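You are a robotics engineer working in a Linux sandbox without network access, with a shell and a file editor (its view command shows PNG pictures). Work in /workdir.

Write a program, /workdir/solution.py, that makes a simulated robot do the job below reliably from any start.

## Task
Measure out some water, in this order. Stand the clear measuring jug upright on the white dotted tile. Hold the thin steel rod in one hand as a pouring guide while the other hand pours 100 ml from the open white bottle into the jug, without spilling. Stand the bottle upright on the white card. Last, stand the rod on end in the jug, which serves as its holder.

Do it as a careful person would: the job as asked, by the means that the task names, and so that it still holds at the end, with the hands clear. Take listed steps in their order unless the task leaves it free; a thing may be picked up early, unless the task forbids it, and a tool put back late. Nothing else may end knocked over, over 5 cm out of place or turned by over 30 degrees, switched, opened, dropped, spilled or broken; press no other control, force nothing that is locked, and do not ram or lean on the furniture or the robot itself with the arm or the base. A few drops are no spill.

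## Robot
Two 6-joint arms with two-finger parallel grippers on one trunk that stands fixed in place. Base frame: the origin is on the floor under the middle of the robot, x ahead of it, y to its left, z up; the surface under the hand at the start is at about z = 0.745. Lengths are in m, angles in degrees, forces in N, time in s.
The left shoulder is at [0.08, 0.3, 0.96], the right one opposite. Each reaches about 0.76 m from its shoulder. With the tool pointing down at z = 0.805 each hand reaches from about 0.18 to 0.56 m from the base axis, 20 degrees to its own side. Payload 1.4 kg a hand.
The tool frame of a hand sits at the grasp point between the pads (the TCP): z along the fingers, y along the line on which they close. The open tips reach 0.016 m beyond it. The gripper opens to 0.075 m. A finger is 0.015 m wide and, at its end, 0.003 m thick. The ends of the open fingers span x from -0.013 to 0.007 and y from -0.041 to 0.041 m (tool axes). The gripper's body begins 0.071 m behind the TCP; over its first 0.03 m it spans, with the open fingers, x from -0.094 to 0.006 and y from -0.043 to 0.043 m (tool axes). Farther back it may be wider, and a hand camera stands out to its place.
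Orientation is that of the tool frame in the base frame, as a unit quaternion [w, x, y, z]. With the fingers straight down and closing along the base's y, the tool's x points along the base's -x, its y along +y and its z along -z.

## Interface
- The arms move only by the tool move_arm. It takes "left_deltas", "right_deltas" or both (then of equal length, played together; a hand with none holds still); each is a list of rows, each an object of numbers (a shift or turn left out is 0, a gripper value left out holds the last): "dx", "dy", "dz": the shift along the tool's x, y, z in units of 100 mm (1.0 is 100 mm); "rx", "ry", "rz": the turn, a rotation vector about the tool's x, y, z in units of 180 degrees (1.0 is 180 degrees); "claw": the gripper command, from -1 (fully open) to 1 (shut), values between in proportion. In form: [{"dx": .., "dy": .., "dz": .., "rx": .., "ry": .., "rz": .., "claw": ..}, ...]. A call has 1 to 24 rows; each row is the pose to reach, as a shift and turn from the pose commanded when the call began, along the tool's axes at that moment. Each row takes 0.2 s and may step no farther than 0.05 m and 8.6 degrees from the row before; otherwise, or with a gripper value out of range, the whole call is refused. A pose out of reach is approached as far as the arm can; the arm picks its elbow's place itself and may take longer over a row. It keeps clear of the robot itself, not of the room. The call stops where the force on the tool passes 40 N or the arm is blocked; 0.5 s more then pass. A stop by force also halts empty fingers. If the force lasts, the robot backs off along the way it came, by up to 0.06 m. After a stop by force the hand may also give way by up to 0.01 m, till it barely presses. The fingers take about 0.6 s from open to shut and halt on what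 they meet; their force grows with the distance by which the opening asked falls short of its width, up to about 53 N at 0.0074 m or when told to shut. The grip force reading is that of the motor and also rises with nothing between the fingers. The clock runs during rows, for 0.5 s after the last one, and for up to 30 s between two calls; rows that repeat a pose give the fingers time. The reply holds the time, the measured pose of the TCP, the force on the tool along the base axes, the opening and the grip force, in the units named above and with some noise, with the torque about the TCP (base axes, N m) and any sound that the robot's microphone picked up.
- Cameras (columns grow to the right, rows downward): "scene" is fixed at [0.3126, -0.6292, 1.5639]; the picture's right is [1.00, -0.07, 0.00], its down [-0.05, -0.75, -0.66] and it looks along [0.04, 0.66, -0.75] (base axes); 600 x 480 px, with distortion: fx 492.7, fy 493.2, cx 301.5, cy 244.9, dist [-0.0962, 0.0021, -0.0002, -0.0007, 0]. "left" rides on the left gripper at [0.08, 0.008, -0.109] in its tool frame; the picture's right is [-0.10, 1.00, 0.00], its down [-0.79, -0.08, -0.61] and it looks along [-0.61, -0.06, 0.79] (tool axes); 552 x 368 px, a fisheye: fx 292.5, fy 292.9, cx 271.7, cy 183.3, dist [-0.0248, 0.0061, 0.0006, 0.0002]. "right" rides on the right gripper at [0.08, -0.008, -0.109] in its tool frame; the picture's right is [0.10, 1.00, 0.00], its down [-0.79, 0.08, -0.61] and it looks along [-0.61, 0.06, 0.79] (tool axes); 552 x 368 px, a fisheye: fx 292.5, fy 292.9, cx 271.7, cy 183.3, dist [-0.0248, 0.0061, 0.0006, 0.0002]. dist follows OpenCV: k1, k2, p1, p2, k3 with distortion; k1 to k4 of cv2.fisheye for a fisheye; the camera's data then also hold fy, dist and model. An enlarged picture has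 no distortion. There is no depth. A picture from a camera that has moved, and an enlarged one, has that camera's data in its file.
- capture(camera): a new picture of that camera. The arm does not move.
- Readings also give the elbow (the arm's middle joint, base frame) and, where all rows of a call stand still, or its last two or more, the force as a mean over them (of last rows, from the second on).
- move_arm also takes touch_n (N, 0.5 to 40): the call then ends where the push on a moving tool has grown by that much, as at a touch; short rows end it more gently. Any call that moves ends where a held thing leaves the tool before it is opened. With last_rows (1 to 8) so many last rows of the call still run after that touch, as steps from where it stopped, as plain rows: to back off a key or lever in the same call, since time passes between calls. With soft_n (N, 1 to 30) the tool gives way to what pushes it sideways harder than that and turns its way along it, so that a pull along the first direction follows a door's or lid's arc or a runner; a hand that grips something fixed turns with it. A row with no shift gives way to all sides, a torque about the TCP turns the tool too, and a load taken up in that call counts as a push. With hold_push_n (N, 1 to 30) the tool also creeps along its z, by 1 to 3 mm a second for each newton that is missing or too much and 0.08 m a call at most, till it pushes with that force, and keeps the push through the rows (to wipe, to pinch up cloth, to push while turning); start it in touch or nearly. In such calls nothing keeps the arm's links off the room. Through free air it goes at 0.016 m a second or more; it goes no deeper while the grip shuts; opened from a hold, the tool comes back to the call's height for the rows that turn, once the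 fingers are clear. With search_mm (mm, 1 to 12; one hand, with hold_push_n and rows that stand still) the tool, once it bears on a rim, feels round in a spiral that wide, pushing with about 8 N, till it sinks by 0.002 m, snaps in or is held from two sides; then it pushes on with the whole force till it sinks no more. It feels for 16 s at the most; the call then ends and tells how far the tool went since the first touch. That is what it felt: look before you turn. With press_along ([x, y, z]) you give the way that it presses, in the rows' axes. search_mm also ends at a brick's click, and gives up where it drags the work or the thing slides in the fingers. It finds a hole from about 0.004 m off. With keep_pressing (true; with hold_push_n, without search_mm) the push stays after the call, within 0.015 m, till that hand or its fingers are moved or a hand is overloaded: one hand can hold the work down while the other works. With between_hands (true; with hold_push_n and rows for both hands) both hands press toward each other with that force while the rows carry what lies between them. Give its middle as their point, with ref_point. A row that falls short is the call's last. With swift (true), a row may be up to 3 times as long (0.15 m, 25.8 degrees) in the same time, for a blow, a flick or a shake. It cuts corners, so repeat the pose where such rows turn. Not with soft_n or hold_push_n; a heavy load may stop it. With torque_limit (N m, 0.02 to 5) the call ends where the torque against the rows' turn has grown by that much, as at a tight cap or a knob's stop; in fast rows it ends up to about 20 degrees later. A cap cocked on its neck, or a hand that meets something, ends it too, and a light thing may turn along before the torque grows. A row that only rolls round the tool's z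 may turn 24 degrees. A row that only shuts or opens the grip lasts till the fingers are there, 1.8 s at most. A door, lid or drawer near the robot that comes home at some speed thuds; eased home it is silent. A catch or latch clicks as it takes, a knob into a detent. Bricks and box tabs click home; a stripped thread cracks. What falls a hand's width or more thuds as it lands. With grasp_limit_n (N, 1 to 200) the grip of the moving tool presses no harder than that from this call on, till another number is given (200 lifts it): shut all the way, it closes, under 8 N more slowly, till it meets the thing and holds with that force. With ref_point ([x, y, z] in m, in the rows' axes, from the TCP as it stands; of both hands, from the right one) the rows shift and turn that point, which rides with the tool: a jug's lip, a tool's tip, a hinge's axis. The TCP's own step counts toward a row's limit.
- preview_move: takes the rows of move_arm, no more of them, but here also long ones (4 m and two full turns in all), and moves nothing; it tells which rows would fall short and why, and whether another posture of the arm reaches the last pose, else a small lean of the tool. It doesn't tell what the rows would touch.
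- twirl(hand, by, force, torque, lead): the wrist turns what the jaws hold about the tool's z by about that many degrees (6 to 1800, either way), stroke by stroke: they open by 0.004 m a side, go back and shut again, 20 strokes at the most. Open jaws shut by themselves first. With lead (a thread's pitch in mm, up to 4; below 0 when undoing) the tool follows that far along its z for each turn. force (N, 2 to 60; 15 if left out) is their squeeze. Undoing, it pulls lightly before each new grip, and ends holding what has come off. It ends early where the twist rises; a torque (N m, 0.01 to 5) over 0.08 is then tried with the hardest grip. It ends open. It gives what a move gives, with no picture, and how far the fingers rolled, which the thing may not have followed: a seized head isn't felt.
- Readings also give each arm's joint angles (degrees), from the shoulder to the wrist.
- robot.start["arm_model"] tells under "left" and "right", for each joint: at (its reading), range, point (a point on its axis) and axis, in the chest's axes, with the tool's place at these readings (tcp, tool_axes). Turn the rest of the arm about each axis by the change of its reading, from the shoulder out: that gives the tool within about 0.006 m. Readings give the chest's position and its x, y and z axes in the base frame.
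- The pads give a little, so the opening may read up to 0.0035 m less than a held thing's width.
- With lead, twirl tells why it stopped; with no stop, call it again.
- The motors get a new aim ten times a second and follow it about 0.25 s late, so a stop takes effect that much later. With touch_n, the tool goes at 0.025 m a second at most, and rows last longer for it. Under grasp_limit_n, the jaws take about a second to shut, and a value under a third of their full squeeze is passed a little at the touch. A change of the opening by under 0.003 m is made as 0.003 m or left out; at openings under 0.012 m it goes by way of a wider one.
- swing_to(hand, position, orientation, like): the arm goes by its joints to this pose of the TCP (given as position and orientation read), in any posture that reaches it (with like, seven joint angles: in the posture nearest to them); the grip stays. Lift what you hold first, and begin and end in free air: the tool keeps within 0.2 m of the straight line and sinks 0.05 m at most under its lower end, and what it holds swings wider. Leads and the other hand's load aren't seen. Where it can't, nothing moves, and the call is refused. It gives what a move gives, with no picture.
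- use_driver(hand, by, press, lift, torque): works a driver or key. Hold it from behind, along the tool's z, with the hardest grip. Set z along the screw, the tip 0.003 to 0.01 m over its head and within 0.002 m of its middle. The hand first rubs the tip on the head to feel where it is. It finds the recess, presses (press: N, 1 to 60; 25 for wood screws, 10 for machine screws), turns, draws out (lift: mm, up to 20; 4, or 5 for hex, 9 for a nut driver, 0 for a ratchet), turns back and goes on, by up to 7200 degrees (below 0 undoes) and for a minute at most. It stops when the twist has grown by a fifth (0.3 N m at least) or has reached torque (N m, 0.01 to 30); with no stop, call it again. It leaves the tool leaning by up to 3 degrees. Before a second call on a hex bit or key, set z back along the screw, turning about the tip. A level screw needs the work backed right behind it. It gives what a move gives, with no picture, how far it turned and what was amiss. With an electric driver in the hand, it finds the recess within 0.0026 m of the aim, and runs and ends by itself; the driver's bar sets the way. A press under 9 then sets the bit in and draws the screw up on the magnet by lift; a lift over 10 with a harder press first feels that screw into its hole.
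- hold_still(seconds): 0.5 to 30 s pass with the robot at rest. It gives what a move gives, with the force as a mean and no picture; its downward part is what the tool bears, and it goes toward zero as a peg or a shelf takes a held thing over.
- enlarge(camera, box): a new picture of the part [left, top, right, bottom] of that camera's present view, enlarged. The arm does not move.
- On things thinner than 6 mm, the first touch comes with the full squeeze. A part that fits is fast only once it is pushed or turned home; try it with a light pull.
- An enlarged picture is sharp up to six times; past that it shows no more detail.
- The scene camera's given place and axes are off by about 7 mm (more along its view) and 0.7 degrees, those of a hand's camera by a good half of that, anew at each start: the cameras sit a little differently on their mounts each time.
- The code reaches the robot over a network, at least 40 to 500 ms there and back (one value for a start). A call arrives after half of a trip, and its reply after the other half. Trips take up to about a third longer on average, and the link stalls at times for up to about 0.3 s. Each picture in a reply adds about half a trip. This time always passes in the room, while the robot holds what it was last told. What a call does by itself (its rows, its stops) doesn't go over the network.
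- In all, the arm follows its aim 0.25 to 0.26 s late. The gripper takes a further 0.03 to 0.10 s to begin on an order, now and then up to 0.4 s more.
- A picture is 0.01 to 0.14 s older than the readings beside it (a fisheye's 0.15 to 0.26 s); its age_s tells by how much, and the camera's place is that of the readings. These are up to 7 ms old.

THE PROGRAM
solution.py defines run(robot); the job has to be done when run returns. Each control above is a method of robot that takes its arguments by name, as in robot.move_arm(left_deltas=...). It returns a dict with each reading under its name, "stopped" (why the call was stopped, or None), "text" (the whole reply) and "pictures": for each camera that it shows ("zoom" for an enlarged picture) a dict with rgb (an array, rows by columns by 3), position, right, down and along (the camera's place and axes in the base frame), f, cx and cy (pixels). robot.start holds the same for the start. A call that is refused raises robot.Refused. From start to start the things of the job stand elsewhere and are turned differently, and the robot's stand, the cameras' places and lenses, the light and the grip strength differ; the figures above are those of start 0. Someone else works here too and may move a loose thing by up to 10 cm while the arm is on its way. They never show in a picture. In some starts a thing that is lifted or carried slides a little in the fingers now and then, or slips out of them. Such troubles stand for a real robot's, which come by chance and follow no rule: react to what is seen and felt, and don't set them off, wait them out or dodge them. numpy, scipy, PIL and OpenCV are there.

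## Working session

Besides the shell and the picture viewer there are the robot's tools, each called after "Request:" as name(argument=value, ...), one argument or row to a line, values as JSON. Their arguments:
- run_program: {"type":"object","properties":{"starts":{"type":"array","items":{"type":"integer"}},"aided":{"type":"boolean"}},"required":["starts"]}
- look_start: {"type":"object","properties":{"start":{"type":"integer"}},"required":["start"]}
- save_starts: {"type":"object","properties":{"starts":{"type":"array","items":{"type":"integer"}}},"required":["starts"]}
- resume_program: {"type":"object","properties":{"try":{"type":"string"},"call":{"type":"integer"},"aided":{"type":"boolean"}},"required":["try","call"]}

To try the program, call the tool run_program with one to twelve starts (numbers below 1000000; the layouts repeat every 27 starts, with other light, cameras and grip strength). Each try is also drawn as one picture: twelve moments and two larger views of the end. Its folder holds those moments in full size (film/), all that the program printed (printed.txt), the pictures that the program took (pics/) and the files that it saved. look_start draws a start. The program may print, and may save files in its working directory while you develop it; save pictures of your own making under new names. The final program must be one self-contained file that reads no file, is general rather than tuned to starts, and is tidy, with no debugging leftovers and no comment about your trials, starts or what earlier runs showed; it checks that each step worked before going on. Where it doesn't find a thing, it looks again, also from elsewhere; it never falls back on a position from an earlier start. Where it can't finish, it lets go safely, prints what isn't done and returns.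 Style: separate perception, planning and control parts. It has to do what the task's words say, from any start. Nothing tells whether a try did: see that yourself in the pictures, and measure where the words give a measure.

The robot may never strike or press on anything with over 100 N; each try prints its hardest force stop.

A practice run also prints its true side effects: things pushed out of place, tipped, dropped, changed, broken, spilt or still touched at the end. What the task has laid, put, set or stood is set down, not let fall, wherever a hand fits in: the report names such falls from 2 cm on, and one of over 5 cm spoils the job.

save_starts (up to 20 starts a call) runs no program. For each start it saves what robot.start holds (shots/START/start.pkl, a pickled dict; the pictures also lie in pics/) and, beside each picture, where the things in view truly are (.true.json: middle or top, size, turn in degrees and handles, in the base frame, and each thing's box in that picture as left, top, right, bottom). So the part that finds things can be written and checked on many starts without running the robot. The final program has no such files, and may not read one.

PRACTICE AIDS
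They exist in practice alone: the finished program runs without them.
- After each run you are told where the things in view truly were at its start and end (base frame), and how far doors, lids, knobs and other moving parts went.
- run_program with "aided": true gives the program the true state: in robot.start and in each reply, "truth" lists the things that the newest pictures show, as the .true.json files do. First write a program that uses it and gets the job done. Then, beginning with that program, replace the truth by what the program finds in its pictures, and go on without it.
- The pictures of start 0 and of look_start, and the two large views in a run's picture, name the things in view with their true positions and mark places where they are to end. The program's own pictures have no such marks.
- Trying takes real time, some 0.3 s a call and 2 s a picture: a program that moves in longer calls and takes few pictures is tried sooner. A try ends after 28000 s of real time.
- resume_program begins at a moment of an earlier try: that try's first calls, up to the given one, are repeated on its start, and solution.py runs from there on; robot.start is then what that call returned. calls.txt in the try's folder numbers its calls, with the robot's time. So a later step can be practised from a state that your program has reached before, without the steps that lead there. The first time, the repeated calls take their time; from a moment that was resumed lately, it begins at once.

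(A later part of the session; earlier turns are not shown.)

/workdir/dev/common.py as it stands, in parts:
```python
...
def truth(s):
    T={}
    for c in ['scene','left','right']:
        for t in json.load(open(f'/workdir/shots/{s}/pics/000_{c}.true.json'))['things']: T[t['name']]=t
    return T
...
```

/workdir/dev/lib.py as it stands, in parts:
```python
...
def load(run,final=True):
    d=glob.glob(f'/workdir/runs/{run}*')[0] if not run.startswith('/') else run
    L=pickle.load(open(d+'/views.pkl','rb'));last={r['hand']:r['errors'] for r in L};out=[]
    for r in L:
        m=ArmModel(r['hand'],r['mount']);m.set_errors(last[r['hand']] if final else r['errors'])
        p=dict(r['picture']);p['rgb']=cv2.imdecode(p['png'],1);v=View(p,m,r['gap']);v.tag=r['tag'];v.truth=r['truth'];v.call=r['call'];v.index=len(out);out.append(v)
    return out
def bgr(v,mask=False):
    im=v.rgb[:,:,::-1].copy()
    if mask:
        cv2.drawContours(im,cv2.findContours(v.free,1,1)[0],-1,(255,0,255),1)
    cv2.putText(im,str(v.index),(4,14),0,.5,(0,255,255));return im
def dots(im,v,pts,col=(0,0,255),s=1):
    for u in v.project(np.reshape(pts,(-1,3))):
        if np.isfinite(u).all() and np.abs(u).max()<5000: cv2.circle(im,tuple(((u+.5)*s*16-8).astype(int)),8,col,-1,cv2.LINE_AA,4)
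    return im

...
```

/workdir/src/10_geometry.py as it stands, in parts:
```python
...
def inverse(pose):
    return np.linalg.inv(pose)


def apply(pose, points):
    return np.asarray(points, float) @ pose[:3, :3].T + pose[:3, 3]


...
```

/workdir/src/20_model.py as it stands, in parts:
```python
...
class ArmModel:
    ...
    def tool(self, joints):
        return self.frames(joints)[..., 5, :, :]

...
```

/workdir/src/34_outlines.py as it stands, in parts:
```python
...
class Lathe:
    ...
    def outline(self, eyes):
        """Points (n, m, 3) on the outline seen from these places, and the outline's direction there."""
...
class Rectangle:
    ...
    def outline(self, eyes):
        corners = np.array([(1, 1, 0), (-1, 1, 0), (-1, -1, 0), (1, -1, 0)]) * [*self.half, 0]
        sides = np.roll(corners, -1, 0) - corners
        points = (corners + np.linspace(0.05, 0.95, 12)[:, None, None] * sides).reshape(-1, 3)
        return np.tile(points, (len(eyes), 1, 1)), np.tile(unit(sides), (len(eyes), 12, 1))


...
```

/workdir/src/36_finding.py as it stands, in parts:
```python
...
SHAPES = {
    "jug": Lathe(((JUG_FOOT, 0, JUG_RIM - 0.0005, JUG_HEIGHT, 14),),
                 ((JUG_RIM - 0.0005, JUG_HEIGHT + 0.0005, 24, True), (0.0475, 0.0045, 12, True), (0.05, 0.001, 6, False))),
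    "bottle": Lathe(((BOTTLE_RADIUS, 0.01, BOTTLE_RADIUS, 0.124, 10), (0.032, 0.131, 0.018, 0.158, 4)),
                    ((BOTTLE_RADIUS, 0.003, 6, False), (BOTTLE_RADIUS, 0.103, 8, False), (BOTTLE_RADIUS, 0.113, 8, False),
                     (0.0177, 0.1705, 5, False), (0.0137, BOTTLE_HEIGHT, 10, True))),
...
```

```bash
cd /workdir && cat src/54_cell.py src/60_task.py
```

```text
# ======================================================================================
# Control: both arms at the bench
# ======================================================================================

class Cell:
    """Moves the arms among the things, and keeps track of where these are."""

    def __init__(self, robot):
        self.link = Link(robot)
        self.link.wait(0.5)
        self.arms = [Arm(self.link, name) for name in SIDES]
        self.left, self.right = self.arms
        self.scene = Scene()

    def other(self, arm):
        return self.right if arm is self.left else self.left

    def body(self, arm):
        return Space(arm.model, arm.balls(), []).as_obstacle(arm.joints)

    def space(self, arm, without=(), high=False, alone=False):
        """The arm's free space; high keeps it above anything that may stand on the bench."""
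        more = [block([0.15, -0.5, 0], [2, 0.55, BENCH + BOTTLE_HEIGHT + 0.005])] * high + [self.body(self.other(arm))] * (not alone)
        return Space(arm.model, arm.balls(), obstacles(self.scene, without) + more)

    def go(self, arm, posture, **how):
        for margin in (0.035, 0.02, 0.008):
            route = self.space(arm, **how).route(arm.joints, posture, margin)
            if route:
                return arm.travel(route)
        raise Trouble(f"the {arm.name} arm finds no way")

    def park_pose(self, arm):
        side = SIDES[arm.name]
        return tool_pose([0.27, 0.33 * side, 1.0], -rad(20) * side, rad(78))

    def park(self, arm):
        if not arm.held:
            self.go(arm, arm.model.solve(self.park_pose(arm)))

    def lift_off(self):
        """Take the hands up from where they start: the left one under the cupboard, the right one over the bottle."""
        pose = self.left.pose
        pose[0, 3] = min(pose[0, 3], 0.28)
        self.left.glide(pose, self.park_pose(self.left))
        pose = self.right.pose
        pose[0, 3], pose[2, 3] = min(pose[0, 3], 0.48), 0.93
        self.right.glide(pose, tool_pose([pose[0, 3], -0.32, 1.0], 0, rad(75)), self.park_pose(self.right))

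    # ---------------------------------------------------------------- looking

    def viewpoints(self, arm, target, radius, distances, name=None, high=False):
        """Postures from which the arm's camera has a clear view of a ball round the target."""
        space = self.space(arm, high=high)
        postures = space.viewpoints(target, radius, distances, rad([35, 88]))
        if len(postures):
            eyes = (arm.model.tool(postures) @ arm.model.mount)[:, :3, 3]
            blockers = self.space(arm, [name, "tile", "jug"]).obstacles[1:]
            seen = in_sight(eyes, ring(target, 0.6 * radius, 6), blockers).sum(1)
            postures = postures[seen >= min(6, np.percentile(seen, 70))]
        return postures

    def survey(self, arms, count=1):
        """Wide views of the whole bench, taken from above all that may stand on it."""
        views = []
        for arm in arms:
            self.park(arm)
            for y in np.array([0.22, 0.02, -0.15])[:2 + (len(arms) == 1)] * SIDES[arm.name]:
                target = np.array([self.scene.bench_edge + 0.22, y, BENCH])
                postures = self.viewpoints(arm, target, 0.1, (0.3, 0.5), high=True)
                for posture in varied(postures, arm.joints, count) if len(postures) else []:
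                    self.go(arm, posture, high=True)
                    views.append(arm.look())
            self.park(arm)
        return views

    def observe(self, arm, name, count=2):
        """Wide and enlarged views of a thing from different sides."""
        target = middle_of(name, self.scene[name])
        radius = {"jug": 0.11, "bottle": 0.1}.get(name, 0.085)
        postures = self.viewpoints(arm, target, radius, (0.22, 0.45), name)
        views = []
        for posture in arm_views(arm.model, postures, arm.joints, target, count):
            self.go(arm, posture)
            wide = arm.look()
            views += [wide, arm.zoom(wide, target + radius * np.vstack([wide.pose[:3, :2].T, -wide.pose[:3, :2].T]))]
        return views

    def sight_tile(self, arm, place, count):
        """Views of the tile from varied postures: the wide ones, and the enlarged ones with the dots' pose."""
        postures = self.viewpoints(arm, place, 0.06, (0.25, 0.42), "tile", high=True)
        views, sightings = [], []
        for posture in varied(postures, arm.joints, count) if len(postures) else []:
            self.go(arm, posture, high=True)
            views.append(arm.look())
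            close = arm.zoom(views[-1], ring(place, 0.09))
            dots = find_dots(close, place)
            if dots is not None:
                sightings.append((close, dots))
        return views, sightings

    def search_tile(self, views):
        """Look closely at the white patches in these views. Returns a sighting of the tile's dots, or None."""
        for place in white_patches(views, self.scene, 3):
            arm = self.left if place[1] > 0 else self.right
            sightings = self.sight_tile(arm, place, 1)[1]
            self.park(arm)
            if sightings:
                return sightings[0]
        return None

    def calibrate(self, place):
        """Learn the arms' errors from views of the tile. Returns the wide views taken on the way."""
        views, sightings = [], []
        for arm in self.arms:
            wide, close = self.sight_tile(arm, place, 10)
            self.park(arm)
            if len(close) < 7:
                raise Trouble(f"the {arm.name} camera saw the tile too seldom")
            views, sightings = views + wide, sightings + close
        for _ in range(4):
            dots, misfits = calibrate([arm.model for arm in self.arms], sightings)
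            if misfits.max() < 2.5:
                break
            del sightings[misfits.argmax()]
        else:
            raise Trouble("the views of the tile do not agree")
        for view in views + [view for view, _ in sightings]:
            view.locate()
        self.scene.poses["tile"] = tile_from_dots(dots, [view for view, _ in sightings])
        return views

    def get_bearings(self):
        """Find the bench and the tile, calibrate the arms, and find everything else."""
        self.scene.poses.clear()
        views = [arm.look() for arm in self.arms]
        self.scene.bench_edge = find_bench_edge(views) or self.scene.bench_edge
        views += self.survey(self.arms)
        sighting = self.search_tile(views) or self.search_tile(self.survey(self.arms, 2))
        if sighting is None:
            raise Trouble("the tile is not to be seen")
        views += self.calibrate(np.array([*sighting[1][:2, 3], TILE_TOP]))
        for view in views:
            view.locate()
        self.scene.bench_edge = find_bench_edge(views) or self.scene.bench_edge
        for name in ("bottle", "card", "rod", "jug"):
            self.search(name, views)
        self.scene.poses["jug"] = jug_turn(views, self.scene["jug"])[0]
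        cap = find_cap(views, self.scene)
        if cap is not None:
            self.scene.poses["cap"] = cap

    def search(self, name, views=()):
        """Look for a thing on the whole bench, in these views and if need be in new ones."""
        self.scene.poses.pop(name, None)
        views = list(views)
        for count in (1, 2, 3, 0):
            pose, match = find(name, views, self.scene) if views else (None, 0)
            if match > GOOD_MATCH[name]:
                self.scene.poses[name] = pose
                return
            if count:
                views = self.survey([arm for arm in self.arms if not arm.held], count)
        raise Trouble(f"the {name} is not to be seen")

    def locate(self, name, arm):
        """Find exactly where a thing is now."""
        for _ in range(4):
            if name not in self.scene.poses:
                self.search(name)
            before, views = self.scene[name], self.observe(arm, name, 3 if name == "jug" else 2)
            pose, match = find(name, views, self.scene) if views else (None, 0)
            if match < GOOD_MATCH[name]:
                del self.scene.poses[name]
                continue
            self.scene.poses[name] = jug_turn(views, pose)[0] if name == "jug" else pose
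            if norm(middle_of(name, pose) - middle_of(name, before)) < 0.025:
                return
        raise Trouble(f"the {name} is not where it seemed to be")

    def confirm(self, name, views):
        """Make sure that a thing is still where it was located."""
        before = self.scene[name]
        pose, match = find(name, views, self.scene)
        if match < 0.7 * GOOD_MATCH[name] or norm(middle_of(name, pose) - middle_of(name, before)) > 0.012:
            if match > GOOD_MATCH[name]:
                self.scene.poses[name] = pose
            raise Trouble(f"the {name} is no longer where it was")

    def check_tile(self, view):
        """Update the tile's pose from a view, if its dots show there. Returns whether they did."""
        before = self.scene["tile"]
        dots = find_dots(view, before[:3, 3])
        if dots is not None:
            self.scene.poses["tile"] = tile_from_dots(dots, [view], before)
        return dots is not None

    def locate_tile(self, arm):
        for view in self.observe(arm, "tile", 1)[::-1]:
            if self.check_tile(view):
                return
        sighting = self.search_tile(self.survey(self.arms))
        if sighting is None:
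            raise Trouble("the tile is not to be seen")
        self.scene.poses["tile"] = tile_from_dots(sighting[1], [sighting[0]])

    # ---------------------------------------------------------------- handling

    def take(self, arm, name, tool, force=200):
        """Grip a thing with the tool at this pose."""
        arm.grip(OPENING[name])
        self.go(arm, arm.model.solve(backed(tool, APPROACH[name])))
        self.confirm(name, [arm.look()])
        arm.glide(backed(tool, 0.03))
        arm.settle(0.002, 2)
        arm.glide(tool, step=0.008)
        arm.settle()
        arm.grip(0, force)
        if not -0.005 < arm.gap - WIDTH[name] < 0.006:
            self.let_go(arm, name)
            raise Trouble(f"the fingers did not close on the {name}")
        arm.held, arm.in_hand = name, inverse(tool) @ self.scene.poses.pop(name)

    def check_hold(self, arm):
        """Make sure that the hand still has its thing, and see how that sits in the fingers."""
        name = arm.held
        if not -0.005 < arm.gap - WIDTH[name] < 0.006:
            raise Trouble(f"the {name} has left the hand")
        view = arm.look()
        in_hand, match = find_in_hand(name, [view], view.tool, arm.in_hand)
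        if match > 0.7 * GOOD_MATCH[name]:
            arm.in_hand = in_hand
        return view, match

    def let_go(self, arm, name, opening=None):
        arm.grip(opening or OPENING[name])
        arm.held = None
        arm.glide(backed(arm.model.tool(arm.wanted), APPROACH[name]))

    def set_down(self, arm, tool, opening=None):
        """Lower the held thing to where it rests with the tool at this pose, and let go of it."""
        name = arm.held
        arm.glide(raised(tool, 0.008), step=0.012)
        arm.settle()
        arm.glide(raised(tool, -0.002), step=0.003)
        arm.settle(0.0025, 2)
        self.scene.poses[name] = tool @ arm.in_hand
        self.let_go(arm, name, opening)


# ======================================================================================
# The job
# ======================================================================================

WANTED = 100.0  # millilitres
LIGHT_GRIP = 1.5  # newtons; a rod held like this swings by its own weight


class Job(Cell):
    def __init__(self, robot):
        super().__init__(robot)
        self.depth = 0.0  # of the water in the jug

    def stand_held(self, arm, target, check_target):
        """Carry the held thing upright to the target and stand it there."""
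        name = arm.held
        for _ in range(4):
            place, in_hand = self.scene.place(target), arm.in_hand
            plan = plan_set_down(self.space(arm), name, in_hand, arm.model.tool(arm.wanted), place)
            if plan is None:
                raise Trouble(f"there is no way to stand the {name} on the {target}")
            arm.glide(*plan[2])
            check_target(self.check_hold(arm)[0])
            thing = plan[1] @ in_hand
            thing[:3, 3] = self.scene.place(target)
            if norm(thing[:3, 3] - place) < 0.01:
                return self.set_down(arm, thing @ inverse(arm.in_hand))
        raise Trouble(f"the {target} does not stay in place")

    def lift(self, arm):
        arm.glide(raised(arm.model.tool(arm.wanted), CARRY), step=0.01)
        self.check_hold(arm)

    def stand_jug(self):
        arm = next((arm for arm in self.arms if arm.held == "jug"), None)
        if arm is None:
            arm = self.plan_jug()[0]
            self.locate_tile(arm)
            self.locate("jug", arm)
            self.park(arm) if self.plan_jug()[0] is not arm else None
            arm, grasp = self.plan_jug()
            self.take(arm, "jug", self.scene["jug"] @ grasp)
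            self.lift(arm)
        self.stand_held(arm, "tile", self.check_tile)
        self.locate("jug", arm)
        self.locate_tile(arm)
        self.park(arm)
        if norm(self.scene.place("jug") - self.scene.place("tile")) > 0.012:
            raise Trouble("the jug does not stand in the middle of the tile")

    def plan_jug(self):
        plans = [(plan_jug_grasp(self.space(arm, ["jug"], alone=True), self.scene["jug"], self.scene.place("tile")), arm)
                 for arm in self.arms]
        plans = [(plan[0] + 0.3 * (arm is self.left), arm, plan[1]) for plan, arm in plans if plan]
        if not plans:
            raise Trouble("neither hand can take the jug to the tile")
        return max(plans, key=lambda plan: plan[0])[1:]

    def take_rod(self):
        """Pick the rod up so that it points along the fingers."""
        arm = self.left
        for _ in range(3):
            self.locate("rod", arm)
            tools = plan_rod_raising(self.space(arm, ["rod"]), self.scene["rod"])
            if tools is not None:
                break
            self.shift_rod()
        else:
            raise Trouble("there is no room to raise the rod")
        self.take(arm, "rod", tools[0], LIGHT_GRIP)
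        arm.glide(*tools[1:], step=0.012, swing=rad(4))
        arm.settle(0.002, 2)
        arm.grip(0)
        arm.in_hand = shift([0, 0, PAD_DEPTH + ROD_PINCH]) @ turn(Y, math.pi)
        arm.glide(raised(tools[-1], CARRY), step=0.01)
        if self.check_hold(arm)[1] < GOOD_MATCH["rod"] or tilt_of(arm.in_hand) < rad(160):
            arm.glide(tools[-1], step=0.01)
            arm.grip(0, LIGHT_GRIP)
            arm.glide(*tools[::-1], step=0.012, swing=rad(4))
            self.let_go(arm, "rod")
            raise Trouble("the rod did not swing into line")

    def shift_rod(self):
        arm = self.left
        plan = plan_rod_shift(self.space(arm, ["rod"]), self.scene)
        if plan is None:
            raise Trouble("the rod cannot be picked up")
        pinch, tool, way = plan
        self.take(arm, "rod", pinch)
        arm.glide(raised(pinch, CARRY), *way)
        self.set_down(arm, raised(tool, 0.002))

    def take_bottle(self, to_pour):
        arm = self.right
        self.locate("card", arm)
        self.locate("bottle", arm)
        tool = plan_bottle_grasp(self.space(arm, ["bottle"]), self.scene["bottle"], self.scene["jug"] if to_pour else None,
                                 self.scene.place("card"))
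        if tool is None:
            raise Trouble("the bottle cannot be gripped")
        self.take(arm, "bottle", tool)
        self.lift(arm)

    def line_up(self):
        """Bring the bottle beside the jug and the rod into the jug's mouth. Returns the pour and a gauge."""
        left, right, jug = self.left, self.right, self.scene["jug"]
        dots = apply(self.scene["tile"] @ shift(-TILE_MIDDLE), TILE_DOTS)
        plan = plan_pour(self.space(left, alone=True), self.space(right, alone=True), jug, right.in_hand, left.in_hand,
                         dots[norm(dots - jug[:3, 3]) < 0.04])
        if plan is None:
            raise Trouble("there is no way to pour")
        pour, right.in_hand, guide = plan
        rod = guide @ left.in_hand
        self.go(left, left.model.solve(backed(guide, 0.06)))
        self.check_hold(left)
        left.glide(rod @ inverse(left.in_hand))
        left.settle()
        way = self.space(right).level_way(right.model.tool(right.wanted), pour.bottle(0.0) @ inverse(right.in_hand))
        if way is None:
            raise Trouble("there is no way to the jug")
        right.glide(*way)
        self.check_hold(right)
        return pour

    def tip(self, pour, start, end, swing=rad(3)):
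        tilts = np.linspace(start, end, 2 + int(abs(end - start) / rad(3)))[1:]
        self.right.glide(*pour.bottle(tilts) @ inverse(self.right.in_hand), swing=swing)

    def read_gauge(self, gauge, wide):
        return gauge.measure(self.left.zoom(wide, ring(self.scene.place("jug"), 0.06)))

    def pour_water(self):
        left, right = self.left, self.right
        if not left.held:
            self.take_rod()
        if not right.held:
            self.take_bottle(True)
        pour = self.line_up()
        tilt = rad(50)
        self.tip(pour, 0.0, tilt)
        right.settle()
        wide = left.look()
        gauge = WaterGauge(left.zoom(wide, ring(self.scene.place("jug"), 0.06)), self.scene["tile"] @ shift(-TILE_MIDDLE),
                           self.scene["jug"], self.depth)
        self.dose(pour, gauge, wide, tilt)

    def stand_bottle(self):
        arm = self.right
        if not arm.held:
            self.take_bottle(False)
        self.stand_held(arm, "card", lambda view: None)
        self.locate("bottle", arm)
        self.locate("card", arm)
        self.park(arm)
        if (np.abs(apply(inverse(self.scene["card"]), self.scene.place("bottle"))[:2]) > CARD_HALF - 0.024).any():
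            raise Trouble("the bottle does not stand on the card")

    def stand_rod(self):
        arm = self.left
        self.check_hold(arm)
        tool = plan_rod_rest(self.space(arm), self.scene["jug"], arm.in_hand)
        if tool is None:
            raise Trouble("there is no way to stand the rod in the jug")
        rod = tool @ arm.in_hand
        self.go(arm, arm.model.solve(raised(tool, JUG_HEIGHT + 0.015)))
        self.check_hold(arm)
        self.set_down(arm, rod @ inverse(arm.in_hand), 0.024)
        self.observe(arm, "rod")
        self.park(arm)


def run(robot):
    job = Job(robot)
    job.lift_off()
    job.get_bearings()
    job.stand_jug()
    job.pour_water()
    job.stand_bottle()
    job.stand_rod()
```

```bash
cd /workdir && cat exp/e7.py dev/rec.py dev/lib.py; ls runs
```

```text
def _dose(self,pour,gauge,wide,tilt):
    print('gauge dots',gauge.usable.sum());vol=0;n=0
    while vol<97 and tilt<rad(97) and n<30:
        new=tilt_to_pour(tilt,35 if vol<3 else np.clip(.6*(100-vol),4,35));self.tip(pour,tilt,new);tilt=new
        for k in range(4):
            n+=1;self.link.wait(1.5 if k==0 else 3);m=self.read_gauge(gauge,wide);B=self.right.pose@self.right.in_hand
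            if m is None: print('no dots');continue
            last=vol;vol=jug_volume(m[0]);gauge.depth=m[0];print(f'  t {_REC["t"]:.1f} tilt {np.degrees(tilt):.2f} is {np.degrees(tilt_of(B)):.2f} holds {bottle_holds(tilt_of(B)):.0f} depth {m[0]*1e3:.2f} vol {vol:.1f} stray {m[1]*1e3:.3f} n {m[3]} slide',(m[2][2:]*1e3).round(2),'view',len(_REC['views'])-1)
            if abs(vol-last)<3 or vol>97: break
    self.left.look();self.tip(pour,tilt,tilt-rad(8));self.link.wait(4);m=self.read_gauge(gauge,wide);print('final',m and jug_volume(m[0]))
    self.tip(pour,tilt-rad(8),0.)
Job.dose=_dose


# ---- dev recorder
import pickle as _pickle, time as _time, os as _os, traceback as _tb
np.set_printoptions(precision=4,suppress=True,linewidth=170)
_REC={'views':[],'calls':0,'truth':None,'tag':'','t':0,'off':np.zeros(3)}
_N=dict(jug='measuring jug',tile='calibration tile',bottle='water bottle',card='index card',rod='extension bar',cap='bottle cap')
_call=Link.call
def _rec_call(self,name,**a):
    r=_call(self,name,**a);_REC['calls']+=1;_REC['t']=r.get('time',_REC.get('t'))
    if r.get('truth'):
        _REC['truth']={**(_REC['truth'] or {}),**{t['name']:dict(t,call=_REC['calls']) for t in r['truth']}}
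    if r.get('stopped'): print('  [stop]',_REC['calls'],name,r['stopped'])
    if 'sound' in r['text'] or 'hear' in r['text']: print('  [sound]',_REC['calls'],[l for l in r['text'].split('\n') if 'sound' in l or 'hear' in l])
    return r
Link.call=_rec_call
_vinit=View.__init__
def _rec_view(self,picture,model,gap):
    _vinit(self,picture,model,gap)
    p={k:v for k,v in picture.items() if k!='rgb'};p['png']=cv2.imencode('.png',picture['rgb'])[1];j=_REC.get('job')
    self.index=len(_REC['views'])
    _REC['views'].append(dict(picture=p,hand=model.name,gap=gap,errors=model.errors.copy(),mount=model.read_mount,truth=_REC['truth'],call=_REC['calls'],tag=_REC['tag'],t=_REC.get('t'),
        scene=j and dict(j.scene.poses),edge=j and j.scene.bench_edge,held=j and {a.name:(a.held,a.in_hand,a.pose) for a in j.arms}))
View.__init__=_rec_view
def _vs(name,pose):
    "believed middle minus truth (mm), after the gauge offset"
    t=(_REC['truth'] or {}).get(_N[name])
    if not t: return ''
    m=middle_of(name,pose)+(pose[:3,0]*.0143 if name=='jug' else 0)
    yaw=np.degrees(math.atan2(pose[1,2],pose[0,2]) if name=='rod' else yaw_of(pose))
    return f"err {((m-_REC['off']-t['centre'])*1e3).round(0)} yaw {yaw:.0f}/{t['yaw']:.0f} tilt {np.degrees(tilt_of(pose)):.1f}/{t['tilt']}"+('' if t.get('call')==_REC['calls'] else ' (old)')
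def _wrap(owner,n,after=None):
    f=getattr(owner,n) if not isinstance(owner,dict) else owner[n]
    def g(*a,**k):
        r=f(*a,**k);after(r,*a);return r
    setattr(owner,n,g) if not isinstance(owner,dict) else owner.__setitem__(n,g)
def _p(*a): print(f"[{_REC['calls']} t{_REC['t']:.0f} v{len(_REC['views'])-1}]",*a)
_G=globals()
_wrap(_G,'find',lambda r,n,v,s:_p('find',n,len(v),f'{r[1]:.2f}',_vs(n,r[0])))
_wrap(_G,'jug_turn',lambda r,v,p:_p('  turn',f'{r[1]:.2f}',_vs('jug',r[0])))
_wrap(_G,'find_in_hand',lambda r,n,v,tool,g:_p('in hand',n,f'{r[1]:.2f}','change',(difference(r[0],g)[1]*1e3).round(1),np.degrees(difference(r[0],g)[0]).round(1),_vs(n,tool@r[0])))
_wrap(_G,'calibrate',lambda r,m,s:_p('calibrate',len(s),r[1].max().round(1),np.median(r[1]).round(1)))
def _tile(r,*a):
    if _REC['truth'] and not _REC['off'].any(): _REC['off']=np.r_[r[:2,3]-_REC['truth'][_N['tile']]['centre'][:2],0]
    _p('tile',_REC['off'].round(4),_vs('tile',r))
_wrap(_G,'tile_from_dots',_tile)
_wrap(Arm,'grip',lambda r,a,*k:_p('grip',a.name,k,a.gap,a.reading('grip_force'),a.reading('wrist_force')))
_ginit=Cell.__init__
def _init(self,robot): _ginit(self,robot);_REC['job']=self
Cell.__init__=_init
_run=run
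def run(robot):
    t=_time.time()
    if robot.start.get('truth'): _REC['truth']={x['name']:x for x in robot.start['truth']}
    try: _run(robot)
    except Exception: print(_tb.format_exc())
    finally:
        _pickle.dump(_REC['views'],open('views.pkl','wb'));print('real time',round(_time.time()-t),'cpu',round(_time.process_time()),'calls',_REC['calls'],'pictures',len(_REC['views']))
import glob,pickle,sys,os
for _f in sorted(glob.glob('/workdir/src/[0-6]*.py')): exec(compile(open(_f).read(),_f,'exec'))
from common import tile as montage
np.set_printoptions(precision=4,suppress=True,linewidth=170)
def load(run,final=True):
    d=glob.glob(f'/workdir/runs/{run}*')[0] if not run.startswith('/') else run
    L=pickle.load(open(d+'/views.pkl','rb'));last={r['hand']:r['errors'] for r in L};out=[]
    for r in L:
        m=ArmModel(r['hand'],r['mount']);m.set_errors(last[r['hand']] if final else r['errors'])
        p=dict(r['picture']);p['rgb']=cv2.imdecode(p['png'],1);v=View(p,m,r['gap']);v.tag=r['tag'];v.truth=r['truth'];v.call=r['call'];v.index=len(out);out.append(v)
    return out
def bgr(v,mask=False):
    im=v.rgb[:,:,::-1].copy()
    if mask:
        cv2.drawContours(im,cv2.findContours(v.free,1,1)[0],-1,(255,0,255),1)
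    cv2.putText(im,str(v.index),(4,14),0,.5,(0,255,255));return im
def dots(im,v,pts,col=(0,0,255),s=1):
    for u in v.project(np.reshape(pts,(-1,3))):
        if np.isfinite(u).all() and np.abs(u).max()<5000: cv2.circle(im,tuple(((u+.5)*s*16-8).astype(int)),8,col,-1,cv2.LINE_AA,4)
    return im

def true_pose(T,name):
    n=dict(jug='measuring jug',tile='calibration tile',bottle='water bottle',card='index card',rod='extension bar',cap='bottle cap')[name];t=T[n]
    z=dict(tile=TILE_TOP,card=CARD_TOP,rod=BENCH+.008,cap=BENCH).get(name,t['foot_top_z'][0])
    P=shift([*t['centre'][:2],z])@turn(Z,rad(t['yaw']))
    return P@shift([-.0143,0,0]) if name=='jug' else P
def loadcal(run):
    """views recalibrated with the present code, gauge shifted onto the truth"""
    d=glob.glob(f'/workdir/runs/{run}*')[0] if not run.startswith('/') else run
    V=load(d,False);M={}
    for v in V: v.model=M.setdefault(v.model.name,v.model)
    T={}
    for v in V[::-1]: T.update(v.truth or {})
    f=d+'/recal.pkl'
    if not os.path.exists(f):
        for m in M.values(): m.set_errors(np.zeros(18))
        S=[];c=true_pose(T,'tile')[:3,3]
        for v in V:
            if v.tag=='cal' and v.fisheye is None:
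                v.locate();P=find_dots(v,c)
                if P is not None: S.append((v,P))
        P,mis=calibrate(list(M.values()),S)
        if mis.max()>2.5:
            S.pop(mis.argmax());P,mis=calibrate(list(M.values()),S)
        off=min([apply(P,s*TILE_MIDDLE)-c for s in (1,-1)],key=lambda o:-1) if math.cos(yaw_of(P)-yaw_of(true_pose(T,'tile')))>0 else apply(P,-TILE_MIDDLE)-c
        print('gauge',off.round(4),mis.max().round(1))
        for m in M.values(): m.errors[3:6]-=off
        pickle.dump({h:m.errors for h,m in M.items()},open(f,'wb'))
    for h,e in pickle.load(open(f,'rb')).items(): M[h].set_errors(e)
    for v in V: v.locate()
    return V,T
def heat(a,lo=None,hi=None):
    lo=np.nanmin(a) if lo is None else lo;hi=np.nanmax(a) if hi is None else hi
    return cv2.applyColorMap(np.clip(np.nan_to_num((a-lo)/(hi-lo))*255,0,255).astype(np.uint8),cv2.COLORMAP_INFERNO)
def true_pose(T,name):
    n=dict(jug='measuring jug',tile='calibration tile',bottle='water bottle',card='index card',rod='extension bar',cap='bottle cap')[name];t=T[n]
    if name=='rod': return lying_rod(t['centre'],rad(t['yaw']))
    z=dict(tile=TILE_TOP,card=CARD_TOP,cap=BENCH).get(name,t['foot_top_z'][0])
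    P=shift([*t['centre'][:2],z])@turn(Z,rad(t['yaw']))
    return P@shift([-.0143,0,0]) if name=='jug' else P
def err(a,b):
    s,w=difference(a,b);return f'{(w*1e3).round(1)} {np.degrees(norm(s)):.1f}deg'
003_start12
004_start26
005_start26
006_start12
006_start8
007_start4
008_start0
009_start0
010_start0
011_start0
012_start100
012_start101
012_start102
012_start103
012_start104
012_start105
013_start2
013_start3
013_start6
```

```bash
cd /workdir && cat runs/013_start6/printed.txt | tail -70; ls runs/013_start6 runs/013_start6/film; tail -40 runs/013_start6/calls.txt | cut -c1-200
```

```text
[131 t143 v64] calibrate 20 1.2 0.7
[131 t143 v64] tile [ 0.0115 -0.0069  0.    ] err [0. 0. 8.] yaw 7/7 tilt 0.0/0
[131 t143 v64] find bottle 26 0.66 err [-2.  1.  0.] yaw 0/175 tilt 0.0/0
[131 t143 v64] find card 26 0.81 err [-3. -1.  1.] yaw 33/33 tilt 0.0/0
[131 t143 v64] find rod 26 0.53 err [-6.  4. -2.] yaw -68/113 tilt 91.6/0
[131 t143 v64] find jug 26 0.40 err [21. 13.  1.] yaw 0/-111 tilt 0.0/0
[131 t143 v64]   turn 0.33 err [ 2. -1.  1.] yaw -111/-111 tilt 0.0/0
[134 t170 v66] tile [ 0.0115 -0.0069  0.    ] err [2. 1. 8.] yaw 7/7 tilt 0.0/0
[144 t187 v72] find jug 6 0.41 err [3. 2. 1.] yaw -111/-111 tilt 0.0/0
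[144 t187 v72]   turn 0.39 err [2. 3. 1.] yaw -114/-111 tilt 0.0/0
[145 t190 v72] grip left (0.035,) 0.035 0.1 [-0.5, 1.2, 1.8]
[153 t202 v75] find jug 1 0.31 err [23. 16.  1.] yaw 0/-111 tilt 0.0/0
[160 t211 v75] grip left (0, 200) 0.0057 51.7 [0.7, 0.3, 0.3]
[162 t213 v76] in hand jug 0.28 change [-0.4  1.4  1.7] [ 0.1 -0.3 -1. ] err [ 5.  2. -1.] yaw -113/-112 tilt 1.3/2
[169 t221 v79] in hand jug 0.36 change [ 0.2  0.9 -0.5] [-0.  -0.4  0.4] err [ 1. -2. -2.] yaw 172/175 tilt 1.7/2
[176 t230 v79] grip left (0.035,) 0.0346 0.1 [-0.8, 0.5, -0.2]
[188 t253 v85] find jug 6 0.45 err [2. 1. 0.] yaw 172/175 tilt 0.0/0
[188 t253 v85]   turn 0.25 err [2. 0. 0.] yaw 174/175 tilt 0.0/0
[191 t256 v87] tile [ 0.0115 -0.0069  0.    ] err [ 1. -1.  8.] yaw 7/7 tilt 0.0/0
[198 t268 v91] find rod 4 0.52 err [ 3. -3.  0.] yaw 122/124 tilt 91.6/90
[209 t281 v97] find rod 4 0.52 err [10.  5.  0.] yaw 124/124 tilt 91.6/90
[210 t284 v97] grip left (0.03,) 0.0296 0.0 [1.7, 0.4, -2.5]
[212 t286 v98] find rod 1 0.51 err [7. 9. 0.] yaw -56/124 tilt 91.6/90
[216 t294 v98] grip left (0, 1.5) 0.011 5.5 [-1.9, -1.0, 2.0]
[219 t302 v98] grip left (0,) 0.0103 52.1 [0.4, 0.2, -1.0]
[221 t303 v99] in hand rod 0.57 change [-5.6 -0.4  1.9] [ 0.3 -2.2 -0. ] err [6. 3. 2.] yaw 123/125 tilt 50.0/88
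[234 t318 v106] find card 4 0.85 err [-1. -1.  1.] yaw 33/33 tilt 0.0/0
[240 t326 v110] find bottle 4 0.64 err [-2.  1.  0.] yaw 0/175 tilt 0.0/0
[241 t331 v110] grip right (0.075,) 0.0749 0.1 [2.8, -1.9, -0.3]
[249 t342 v113] find bottle 1 0.63 err [1. 2. 0.] yaw 0/175 tilt 0.0/0
[254 t349 v113] grip right (0, 200) 0.0673 51.7 [-0.8, 0.5, -0.3]
[261 t354 v116] in hand bottle 0.46 change [-0.7  0.9  0.6] [-0.3 -0.8  0.3] err [-1.  2.  1.] yaw -0/175 tilt 3.8/5
[269 t368 v119] in hand rod 0.42 change [-0.5 -1.9 10.3] [ 0.2 -0.5  0. ] err [ 3. -3. -8.] yaw 131/129 tilt 32.2/65
[274 t376 v120] in hand bottle 0.42 change [-0.2  0.2 -0.1] [-0.4  0.4  0.2] err [-1.  3.  2.] yaw 129/-126 tilt 3.2/4
gauge dots 31
  t 391.8 tilt 65.83 is 65.08 holds 463 depth 0.01 vol 0.0 stray 0.003 n 31 slide [-0.03 -0.01] view 125
  t 395.4 tilt 71.55 is 70.82 holds 430 depth 0.23 vol 1.6 stray 0.004 n 31 slide [ 0.03 -0.05] view 126
  t 399.0 tilt 74.98 is 73.95 holds 401 depth -0.10 vol -0.7 stray 0.004 n 31 slide [0.01 0.03] view 127
  t 402.6 tilt 77.34 is 76.33 holds 370 depth 0.10 vol 0.7 stray 0.004 n 31 slide [0.07 0.09] view 128
  t 406.0 tilt 79.35 is 78.40 holds 336 depth -0.08 vol -0.6 stray 0.005 n 31 slide [0.11 0.03] view 129
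  t 409.4 tilt 81.25 is 80.11 holds 306 depth 0.07 vol 0.5 stray 0.006 n 31 slide [0.08 0.11] view 130
  t 412.8 tilt 83.09 is 82.13 holds 268 depth -0.74 vol -5.2 stray 0.005 n 31 slide [0.04 0.06] view 131
  t 416.7 tilt 83.09 is 82.13 holds 268 depth -0.59 vol -4.1 stray 0.005 n 31 slide [0.07 0.01] view 132
  t 420.3 tilt 84.92 is 83.92 holds 233 depth -0.19 vol -1.3 stray 0.052 n 30 slide [0.1  0.07] view 133
  t 423.7 tilt 86.76 is 85.98 holds 194 depth 4.70 vol 33.4 stray 0.371 n 27 slide [-0.02  0.11] view 134
  t 427.5 tilt 86.76 is 85.98 holds 194 depth 6.91 vol 49.3 stray 0.227 n 31 slide [0.06 0.17] view 135
  t 431.2 tilt 86.76 is 85.98 holds 194 depth 8.85 vol 63.3 stray 0.140 n 30 slide [0.03 0.24] view 136
  t 435.0 tilt 86.76 is 85.98 holds 194 depth 8.00 vol 57.1 stray 0.006 n 30 slide [0.23 0.14] view 137
  t 438.4 tilt 88.15 is 87.55 holds 165 depth 10.18 vol 73.0 stray 0.037 n 30 slide [0.15 0.17] view 138
  t 442.1 tilt 88.15 is 87.55 holds 165 depth 10.63 vol 76.2 stray 0.007 n 30 slide [0.24 0.21] view 139
  t 445.9 tilt 88.15 is 87.64 holds 163 depth 9.70 vol 69.4 stray 0.007 n 30 slide [0.26 0.25] view 140
  t 449.6 tilt 88.15 is 87.64 holds 163 depth 9.98 vol 71.5 stray 0.005 n 30 slide [0.29 0.28] view 141
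  t 453.0 tilt 89.09 is 88.54 holds 146 depth 13.93 vol 100.4 stray 0.106 n 29 slide [0.21 0.34] view 142
final 94.10306396543395
[350 t476 v149] in hand bottle 0.32 change [ 1.7 -0.2  0.6] [-0.5  0.7 -0.5] err [-0. -1.  1.] yaw 120/-135 tilt 3.8/4
[359 t488 v149] grip right (0.075,) 0.0749 0.1 [0.2, -0.1, 0.3]
[372 t504 v155] find bottle 4 0.63 err [-1. -0.  0.] yaw 120/-140 tilt 0.0/0
[378 t512 v159] find card 4 0.48 err [-1. -1.  1.] yaw 33/34 tilt 0.0/0
[385 t520 v162] in hand rod 0.45 change [-1.5  0.9  4.5] [-0.3 -0.5  0. ] err [  6.  -4. -13.] yaw 130/128 tilt 33.7/63
[390 t531 v164] in hand rod 0.42 change [-13.3   2.1  11. ] [-0.2 -5.1  0. ] err [  1. -15. -23.] yaw 107/122 tilt 26.3/116
[398 t543 v164] grip left (0.024,) 0.0239 0.0 [-1.9, 2.2, 2.2]
real time 761 cpu 56 calls 411 pictures 171
runs/013_start6:
calls.txt
film
film.png
pics
printed.txt
solution.py
views.pkl

runs/013_start6/film:
00_0s.png
01_26s.png
02_55s.png
03_82s.png
04_113s.png
05_143s.png
06_196s.png
07_246s.png
08_308s.png
09_382s.png
10_473s.png
11_561s.png
372 504.1 s enlarge
373 506.8 s move_arm
374 506.9 s capture
375 507.0 s enlarge
376 511.8 s move_arm
377 511.9 s capture
378 512.0 s enlarge
379 516.7 s move_arm
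380 516.8 s capture
381 517.9 s hold_still
382 517.9 s capture
383 519.0 s hold_still
384 519.1 s capture
385 520.2 s hold_still
386 526.2 s move_arm
387 529.4 s move_arm
388 529.5 s capture
389 530.6 s hold_still
390 530.6 s capture
391 534.2 s move_arm
392 535.4 s move_arm
393 536.6 s move_arm
394 537.9 s move_arm
395 539.6 s move_arm
396 540.8 s move_arm
397 542.0 s move_arm
398 543.3 s move_arm
399 544.9 s move_arm
400 546.7 s move_arm
401 546.7 s capture
402 546.8 s enlarge
403 550.9 s move_arm
404 550.9 s capture
405 552.0 s hold_still
406 552.1 s capture
407 553.2 s hold_still
408 553.3 s capture
409 553.4 s enlarge
410 558.8 s move_arm
411 561.0 s move_arm
```

```bash
cd /workdir && cat runs/013_start2/printed.txt | grep -v '^  t ' | tail -70
```

```text
[137 t192 v67] calibrate 20 1.0 0.5
[137 t192 v67] tile [ 0.0091 -0.0023  0.    ] err [0. 0. 8.] yaw -33/-33 tilt 0.0/0
[137 t192 v67] find bottle 26 0.63 err [-1.  0.  0.] yaw 0/-85 tilt 0.0/0
[137 t192 v67] find card 26 0.76 err [-1.  2.  1.] yaw 91/92 tilt 0.0/0
[137 t192 v67] find rod 26 0.43 err [ -3. -10.  -2.] yaw 130/129 tilt 91.6/0
[137 t192 v67] find jug 26 0.29 err [15. 14.  1.] yaw 0/-102 tilt 0.0/0
[137 t192 v67]   turn 0.17 err [-2. -0.  1.] yaw -103/-102 tilt 0.0/0
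[140 t219 v69] tile [ 0.0091 -0.0023  0.    ] err [-0. -0.  8.] yaw -33/-33 tilt 0.0/0
[159 t245 v79] find jug 6 0.35 err [0. 2. 1.] yaw -103/-102 tilt 0.0/0
[159 t245 v79]   turn 0.40 err [1. 2. 1.] yaw -102/-102 tilt 0.0/0
[160 t249 v79] grip left (0.035,) 0.035 0.0 [2.4, -1.1, -0.2]
[168 t263 v82] find jug 1 0.47 err [4. 6. 1.] yaw -102/-102 tilt 0.0/0
[177 t278 v82] grip left (0, 200) 0.009 59.4 [4.6, -2.0, 0.7]
[179 t280 v83] in hand jug 0.31 change [  5.7   7.1 -13.6] [0.2 4.8 3. ] err [4. 2. 0.] yaw -104/-113 tilt 7.7/2
[181 t285 v84] in hand jug 0.30 change [-5.4 -9.7  8. ] [ 1.3 -4.7 -3.7] err [-0. -9.  2.] yaw 174/164 tilt 3.5/4
[190 t300 v84] grip left (0.035,) 0.0348 0.2 [-2.3, 2.7, 0.8]
[211 t334 v94] find jug 6 0.41 err [ 1. -0.  1.] yaw 172/163 tilt 0.0/0
[211 t334 v94]   turn 0.25 err [1. 2. 1.] yaw 163/163 tilt 0.0/0
[220 t350 v98] tile [ 0.0091 -0.0023  0.    ] err [-1. -0.  8.] yaw -33/-33 tilt 0.0/0
[232 t371 v104] find rod 4 0.52 err [-5. -3. -2.] yaw 129/129 tilt 91.6/0
[233 t375 v104] grip left (0.03,) 0.0298 0.1 [-3.4, 1.7, -1.4]
[236 t383 v105] find rod 1 0.50 err [ 1.  1. -2.] yaw -51/129 tilt 91.6/0
[244 t399 v105] grip left (0, 1.5) 0.0115 2.2 [0.2, -0.2, 3.4]
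[248 t409 v105] grip left (0,) 0.0101 52.6 [1.4, 0.5, -2.8]
[250 t411 v106] in hand rod 0.50 change [-6.  -1.1  2.7] [ 0.4 -2.4 -0. ] err [0. 1. 1.] yaw 128/128 tilt 50.4/42
[256 t420 v110] find card 4 0.78 err [1. 0. 1.] yaw 91/92 tilt 0.0/0
[262 t433 v114] find bottle 4 0.63 err [-1. -1.  0.] yaw 0/-85 tilt 0.0/0
[263 t438 v114] grip right (0.075,) 0.075 0.1 [0.7, 1.8, 1.4]
[265 t444 v115] find bottle 1 0.39 err [-3. -2.  0.] yaw 0/-85 tilt 0.0/0
[272 t456 v115] grip right (0, 200) 0.0656 59.0 [-1.5, 0.5, 0.8]
[274 t458 v116] in hand bottle 0.33 change [-4.1 -0.2  1.9] [ 0.  -1.3  0.1] err [-1.  2.  3.] yaw -0/-86 tilt 2.4/3
[277 t467 v117] in hand rod 0.43 change [-2.7 -0.6 14.3] [-0.5 -0.   0. ] err [  4.  -4. -13.] yaw 112/110 tilt 24.7/98
[289 t485 v120] in hand bottle 0.35 change [ 1.  -0.6 -1.4] [ 0.5  1.7 -1. ] err [-2.  4.  3.] yaw 129/-54 tilt 3.8/4
gauge dots 35
final 91.98854286381498
[369 t624 v151] in hand bottle 0.34 change [ 7.6 -0.3 -0.9] [ 0.1  7.5 -0.9] err [ 3. 10. -4.] yaw 120/-64 tilt 8.6/3
[377 t638 v151] grip right (0.075,) 0.075 0.1 [1.5, -0.2, 0.9]
[384 t649 v155] find bottle 4 0.51 err [-0.  2.  0.] yaw 120/-64 tilt 0.0/0
[391 t663 v159] find card 4 0.51 err [ 1. -1.  1.] yaw 92/92 tilt 0.0/0
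[398 t675 v162] in hand rod 0.49 change [-4.7  0.2 10.7] [-0.3 -1.5  0. ] err [  8.  -7. -23.] yaw 115/112 tilt 25.8/98
[405 t684 v165] in hand rod 0.58 change [-32.6  -2.9   5.4] [  2.1 -12.   -0. ] err [ 19.   8. -35.] yaw 158/115 tilt 18.6/98
[411 t696 v165] grip left (0.024,) 0.0241 0.1 [0.4, -0.5, 1.9]
real time 879 cpu 54 calls 426 pictures 173
```

```bash
cd /workdir && cat > dev/k1.py <<'E'
from lib import *
import sys
ims=[]
for run,idx in (('013_start6',(99,119,162,164)),('013_start2',(106,117,162,165))):
    V=load(run,False);R=pickle.load(open(f'/workdir/runs/{run}/views.pkl','rb'))
    for i in idx:
        v=V[i];name,ih,tool=R[i]['held']['left'];im=cv2.resize(bgr(v),None,fx=1,fy=1)
        pts,_=SHAPES['rod'].outline((apply(inverse(v.tool@ih),v.eye))[None]);dots(im,v,apply(v.tool@ih,pts[0]))
        t=v.truth['extension bar'];print(run,i,ih[:3,3].round(4),ih[:3,2].round(3),t)
        ims.append(im[100:368,150:420])
cv2.imwrite('/workdir/pics/k1.png',np.vstack([np.hstack(ims[:4]),np.hstack(ims[4:])]))
E
cd dev && python3 k1.py
```

```text
013_start6 99 [0.     0.     0.1395] [ 0.  0. -1.] {'name': 'extension bar', 'centre': [0.466, 0.327, 0.822], 'size': [0.15, 0.018, 0.019], 'yaw': 125.0, 'tilt': 88, 'foot_top_z': [0.766, 0.878], 'call': 221}
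013_start6 119 [-0.0056 -0.0004  0.1414] [ 0.038  0.006 -0.999] {'name': 'extension bar', 'centre': [0.43, -0.026, 0.997], 'size': [0.15, 0.018, 0.019], 'yaw': 129.0, 'tilt': 65, 'foot_top_z': [0.926, 1.069], 'call': 268}
013_start6 162 [-0.0061 -0.0024  0.1517] [ 0.048  0.009 -0.999] {'name': 'extension bar', 'centre': [0.449, -0.056, 0.966], 'size': [0.15, 0.018, 0.019], 'yaw': 128.0, 'tilt': 63, 'foot_top_z': [0.895, 1.036], 'call': 384}
013_start6 164 [-0.0075 -0.0015  0.1561] [ 0.056  0.003 -0.998] {'name': 'extension bar', 'centre': [0.419, 0.001, 1.002], 'size': [0.15, 0.018, 0.019], 'yaw': 122.0, 'tilt': 116, 'foot_top_z': [0.93, 1.074], 'call': 390}
013_start2 106 [0.     0.     0.1395] [ 0.  0. -1.] {'name': 'extension bar', 'centre': [0.503, 0.296, 0.826], 'size': [0.15, 0.018, 0.019], 'yaw': 128.0, 'tilt': 42, 'foot_top_z': [0.769, 0.883], 'call': 250}
013_start2 117 [-0.006  -0.0011  0.1422] [ 0.042  0.007 -0.999] {'name': 'extension bar', 'centre': [0.412, -0.022, 1.004], 'size': [0.15, 0.018, 0.019], 'yaw': 110.0, 'tilt': 98, 'foot_top_z': [0.931, 1.077], 'call': 277}
013_start2 162 [-0.0087 -0.0017  0.1566] [ 0.043 -0.001 -0.999] {'name': 'extension bar', 'centre': [0.416, -0.047, 0.974], 'size': [0.15, 0.018, 0.019], 'yaw': 112.0, 'tilt': 98, 'foot_top_z': [0.902, 1.046], 'call': 397}
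013_start2 165 [-0.0134 -0.0016  0.1673] [ 0.069 -0.007 -0.998] {'name': 'extension bar', 'centre': [0.387, -0.005, 1.014], 'size': [0.15, 0.018, 0.019], 'yaw': 115.0, 'tilt': 98, 'foot_top_z': [0.939, 1.089], 'call': 404}
```

View /workdir/pics/k1.png

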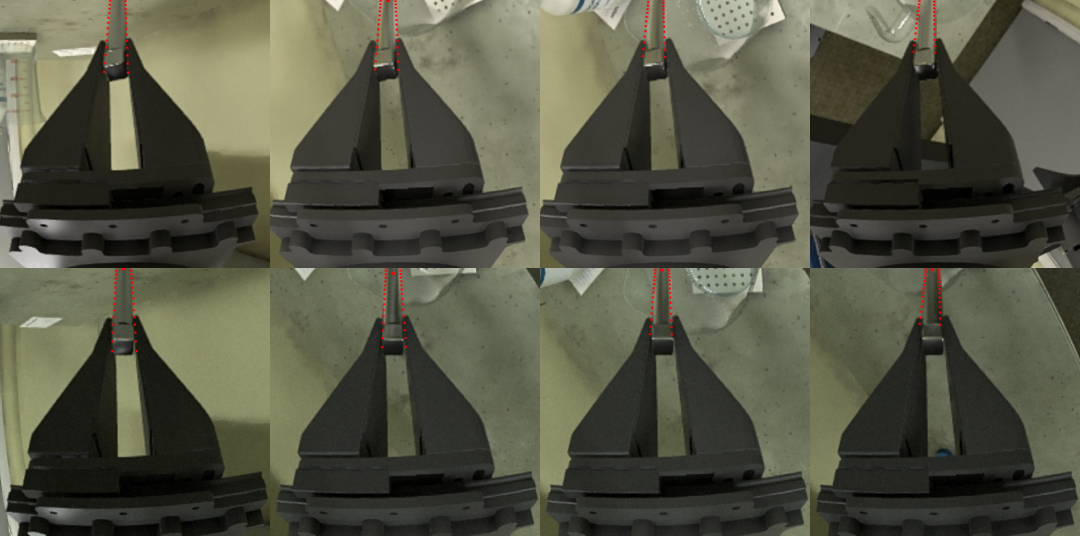

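```bash
cd /workdir && sed -i 's/ims.append(im\[100:368,150:420\])/ims.append(cv2.resize(bgr(v)[30:200,215:320],None,fx=3,fy=3,interpolation=cv2.INTER_CUBIC));cv2.putText(ims[-1],str(i),(4,14),0,.5,(0,255,255))/' dev/k1.py && cd dev && python3 k1.py >/dev/null
```

```text
(no output)
```

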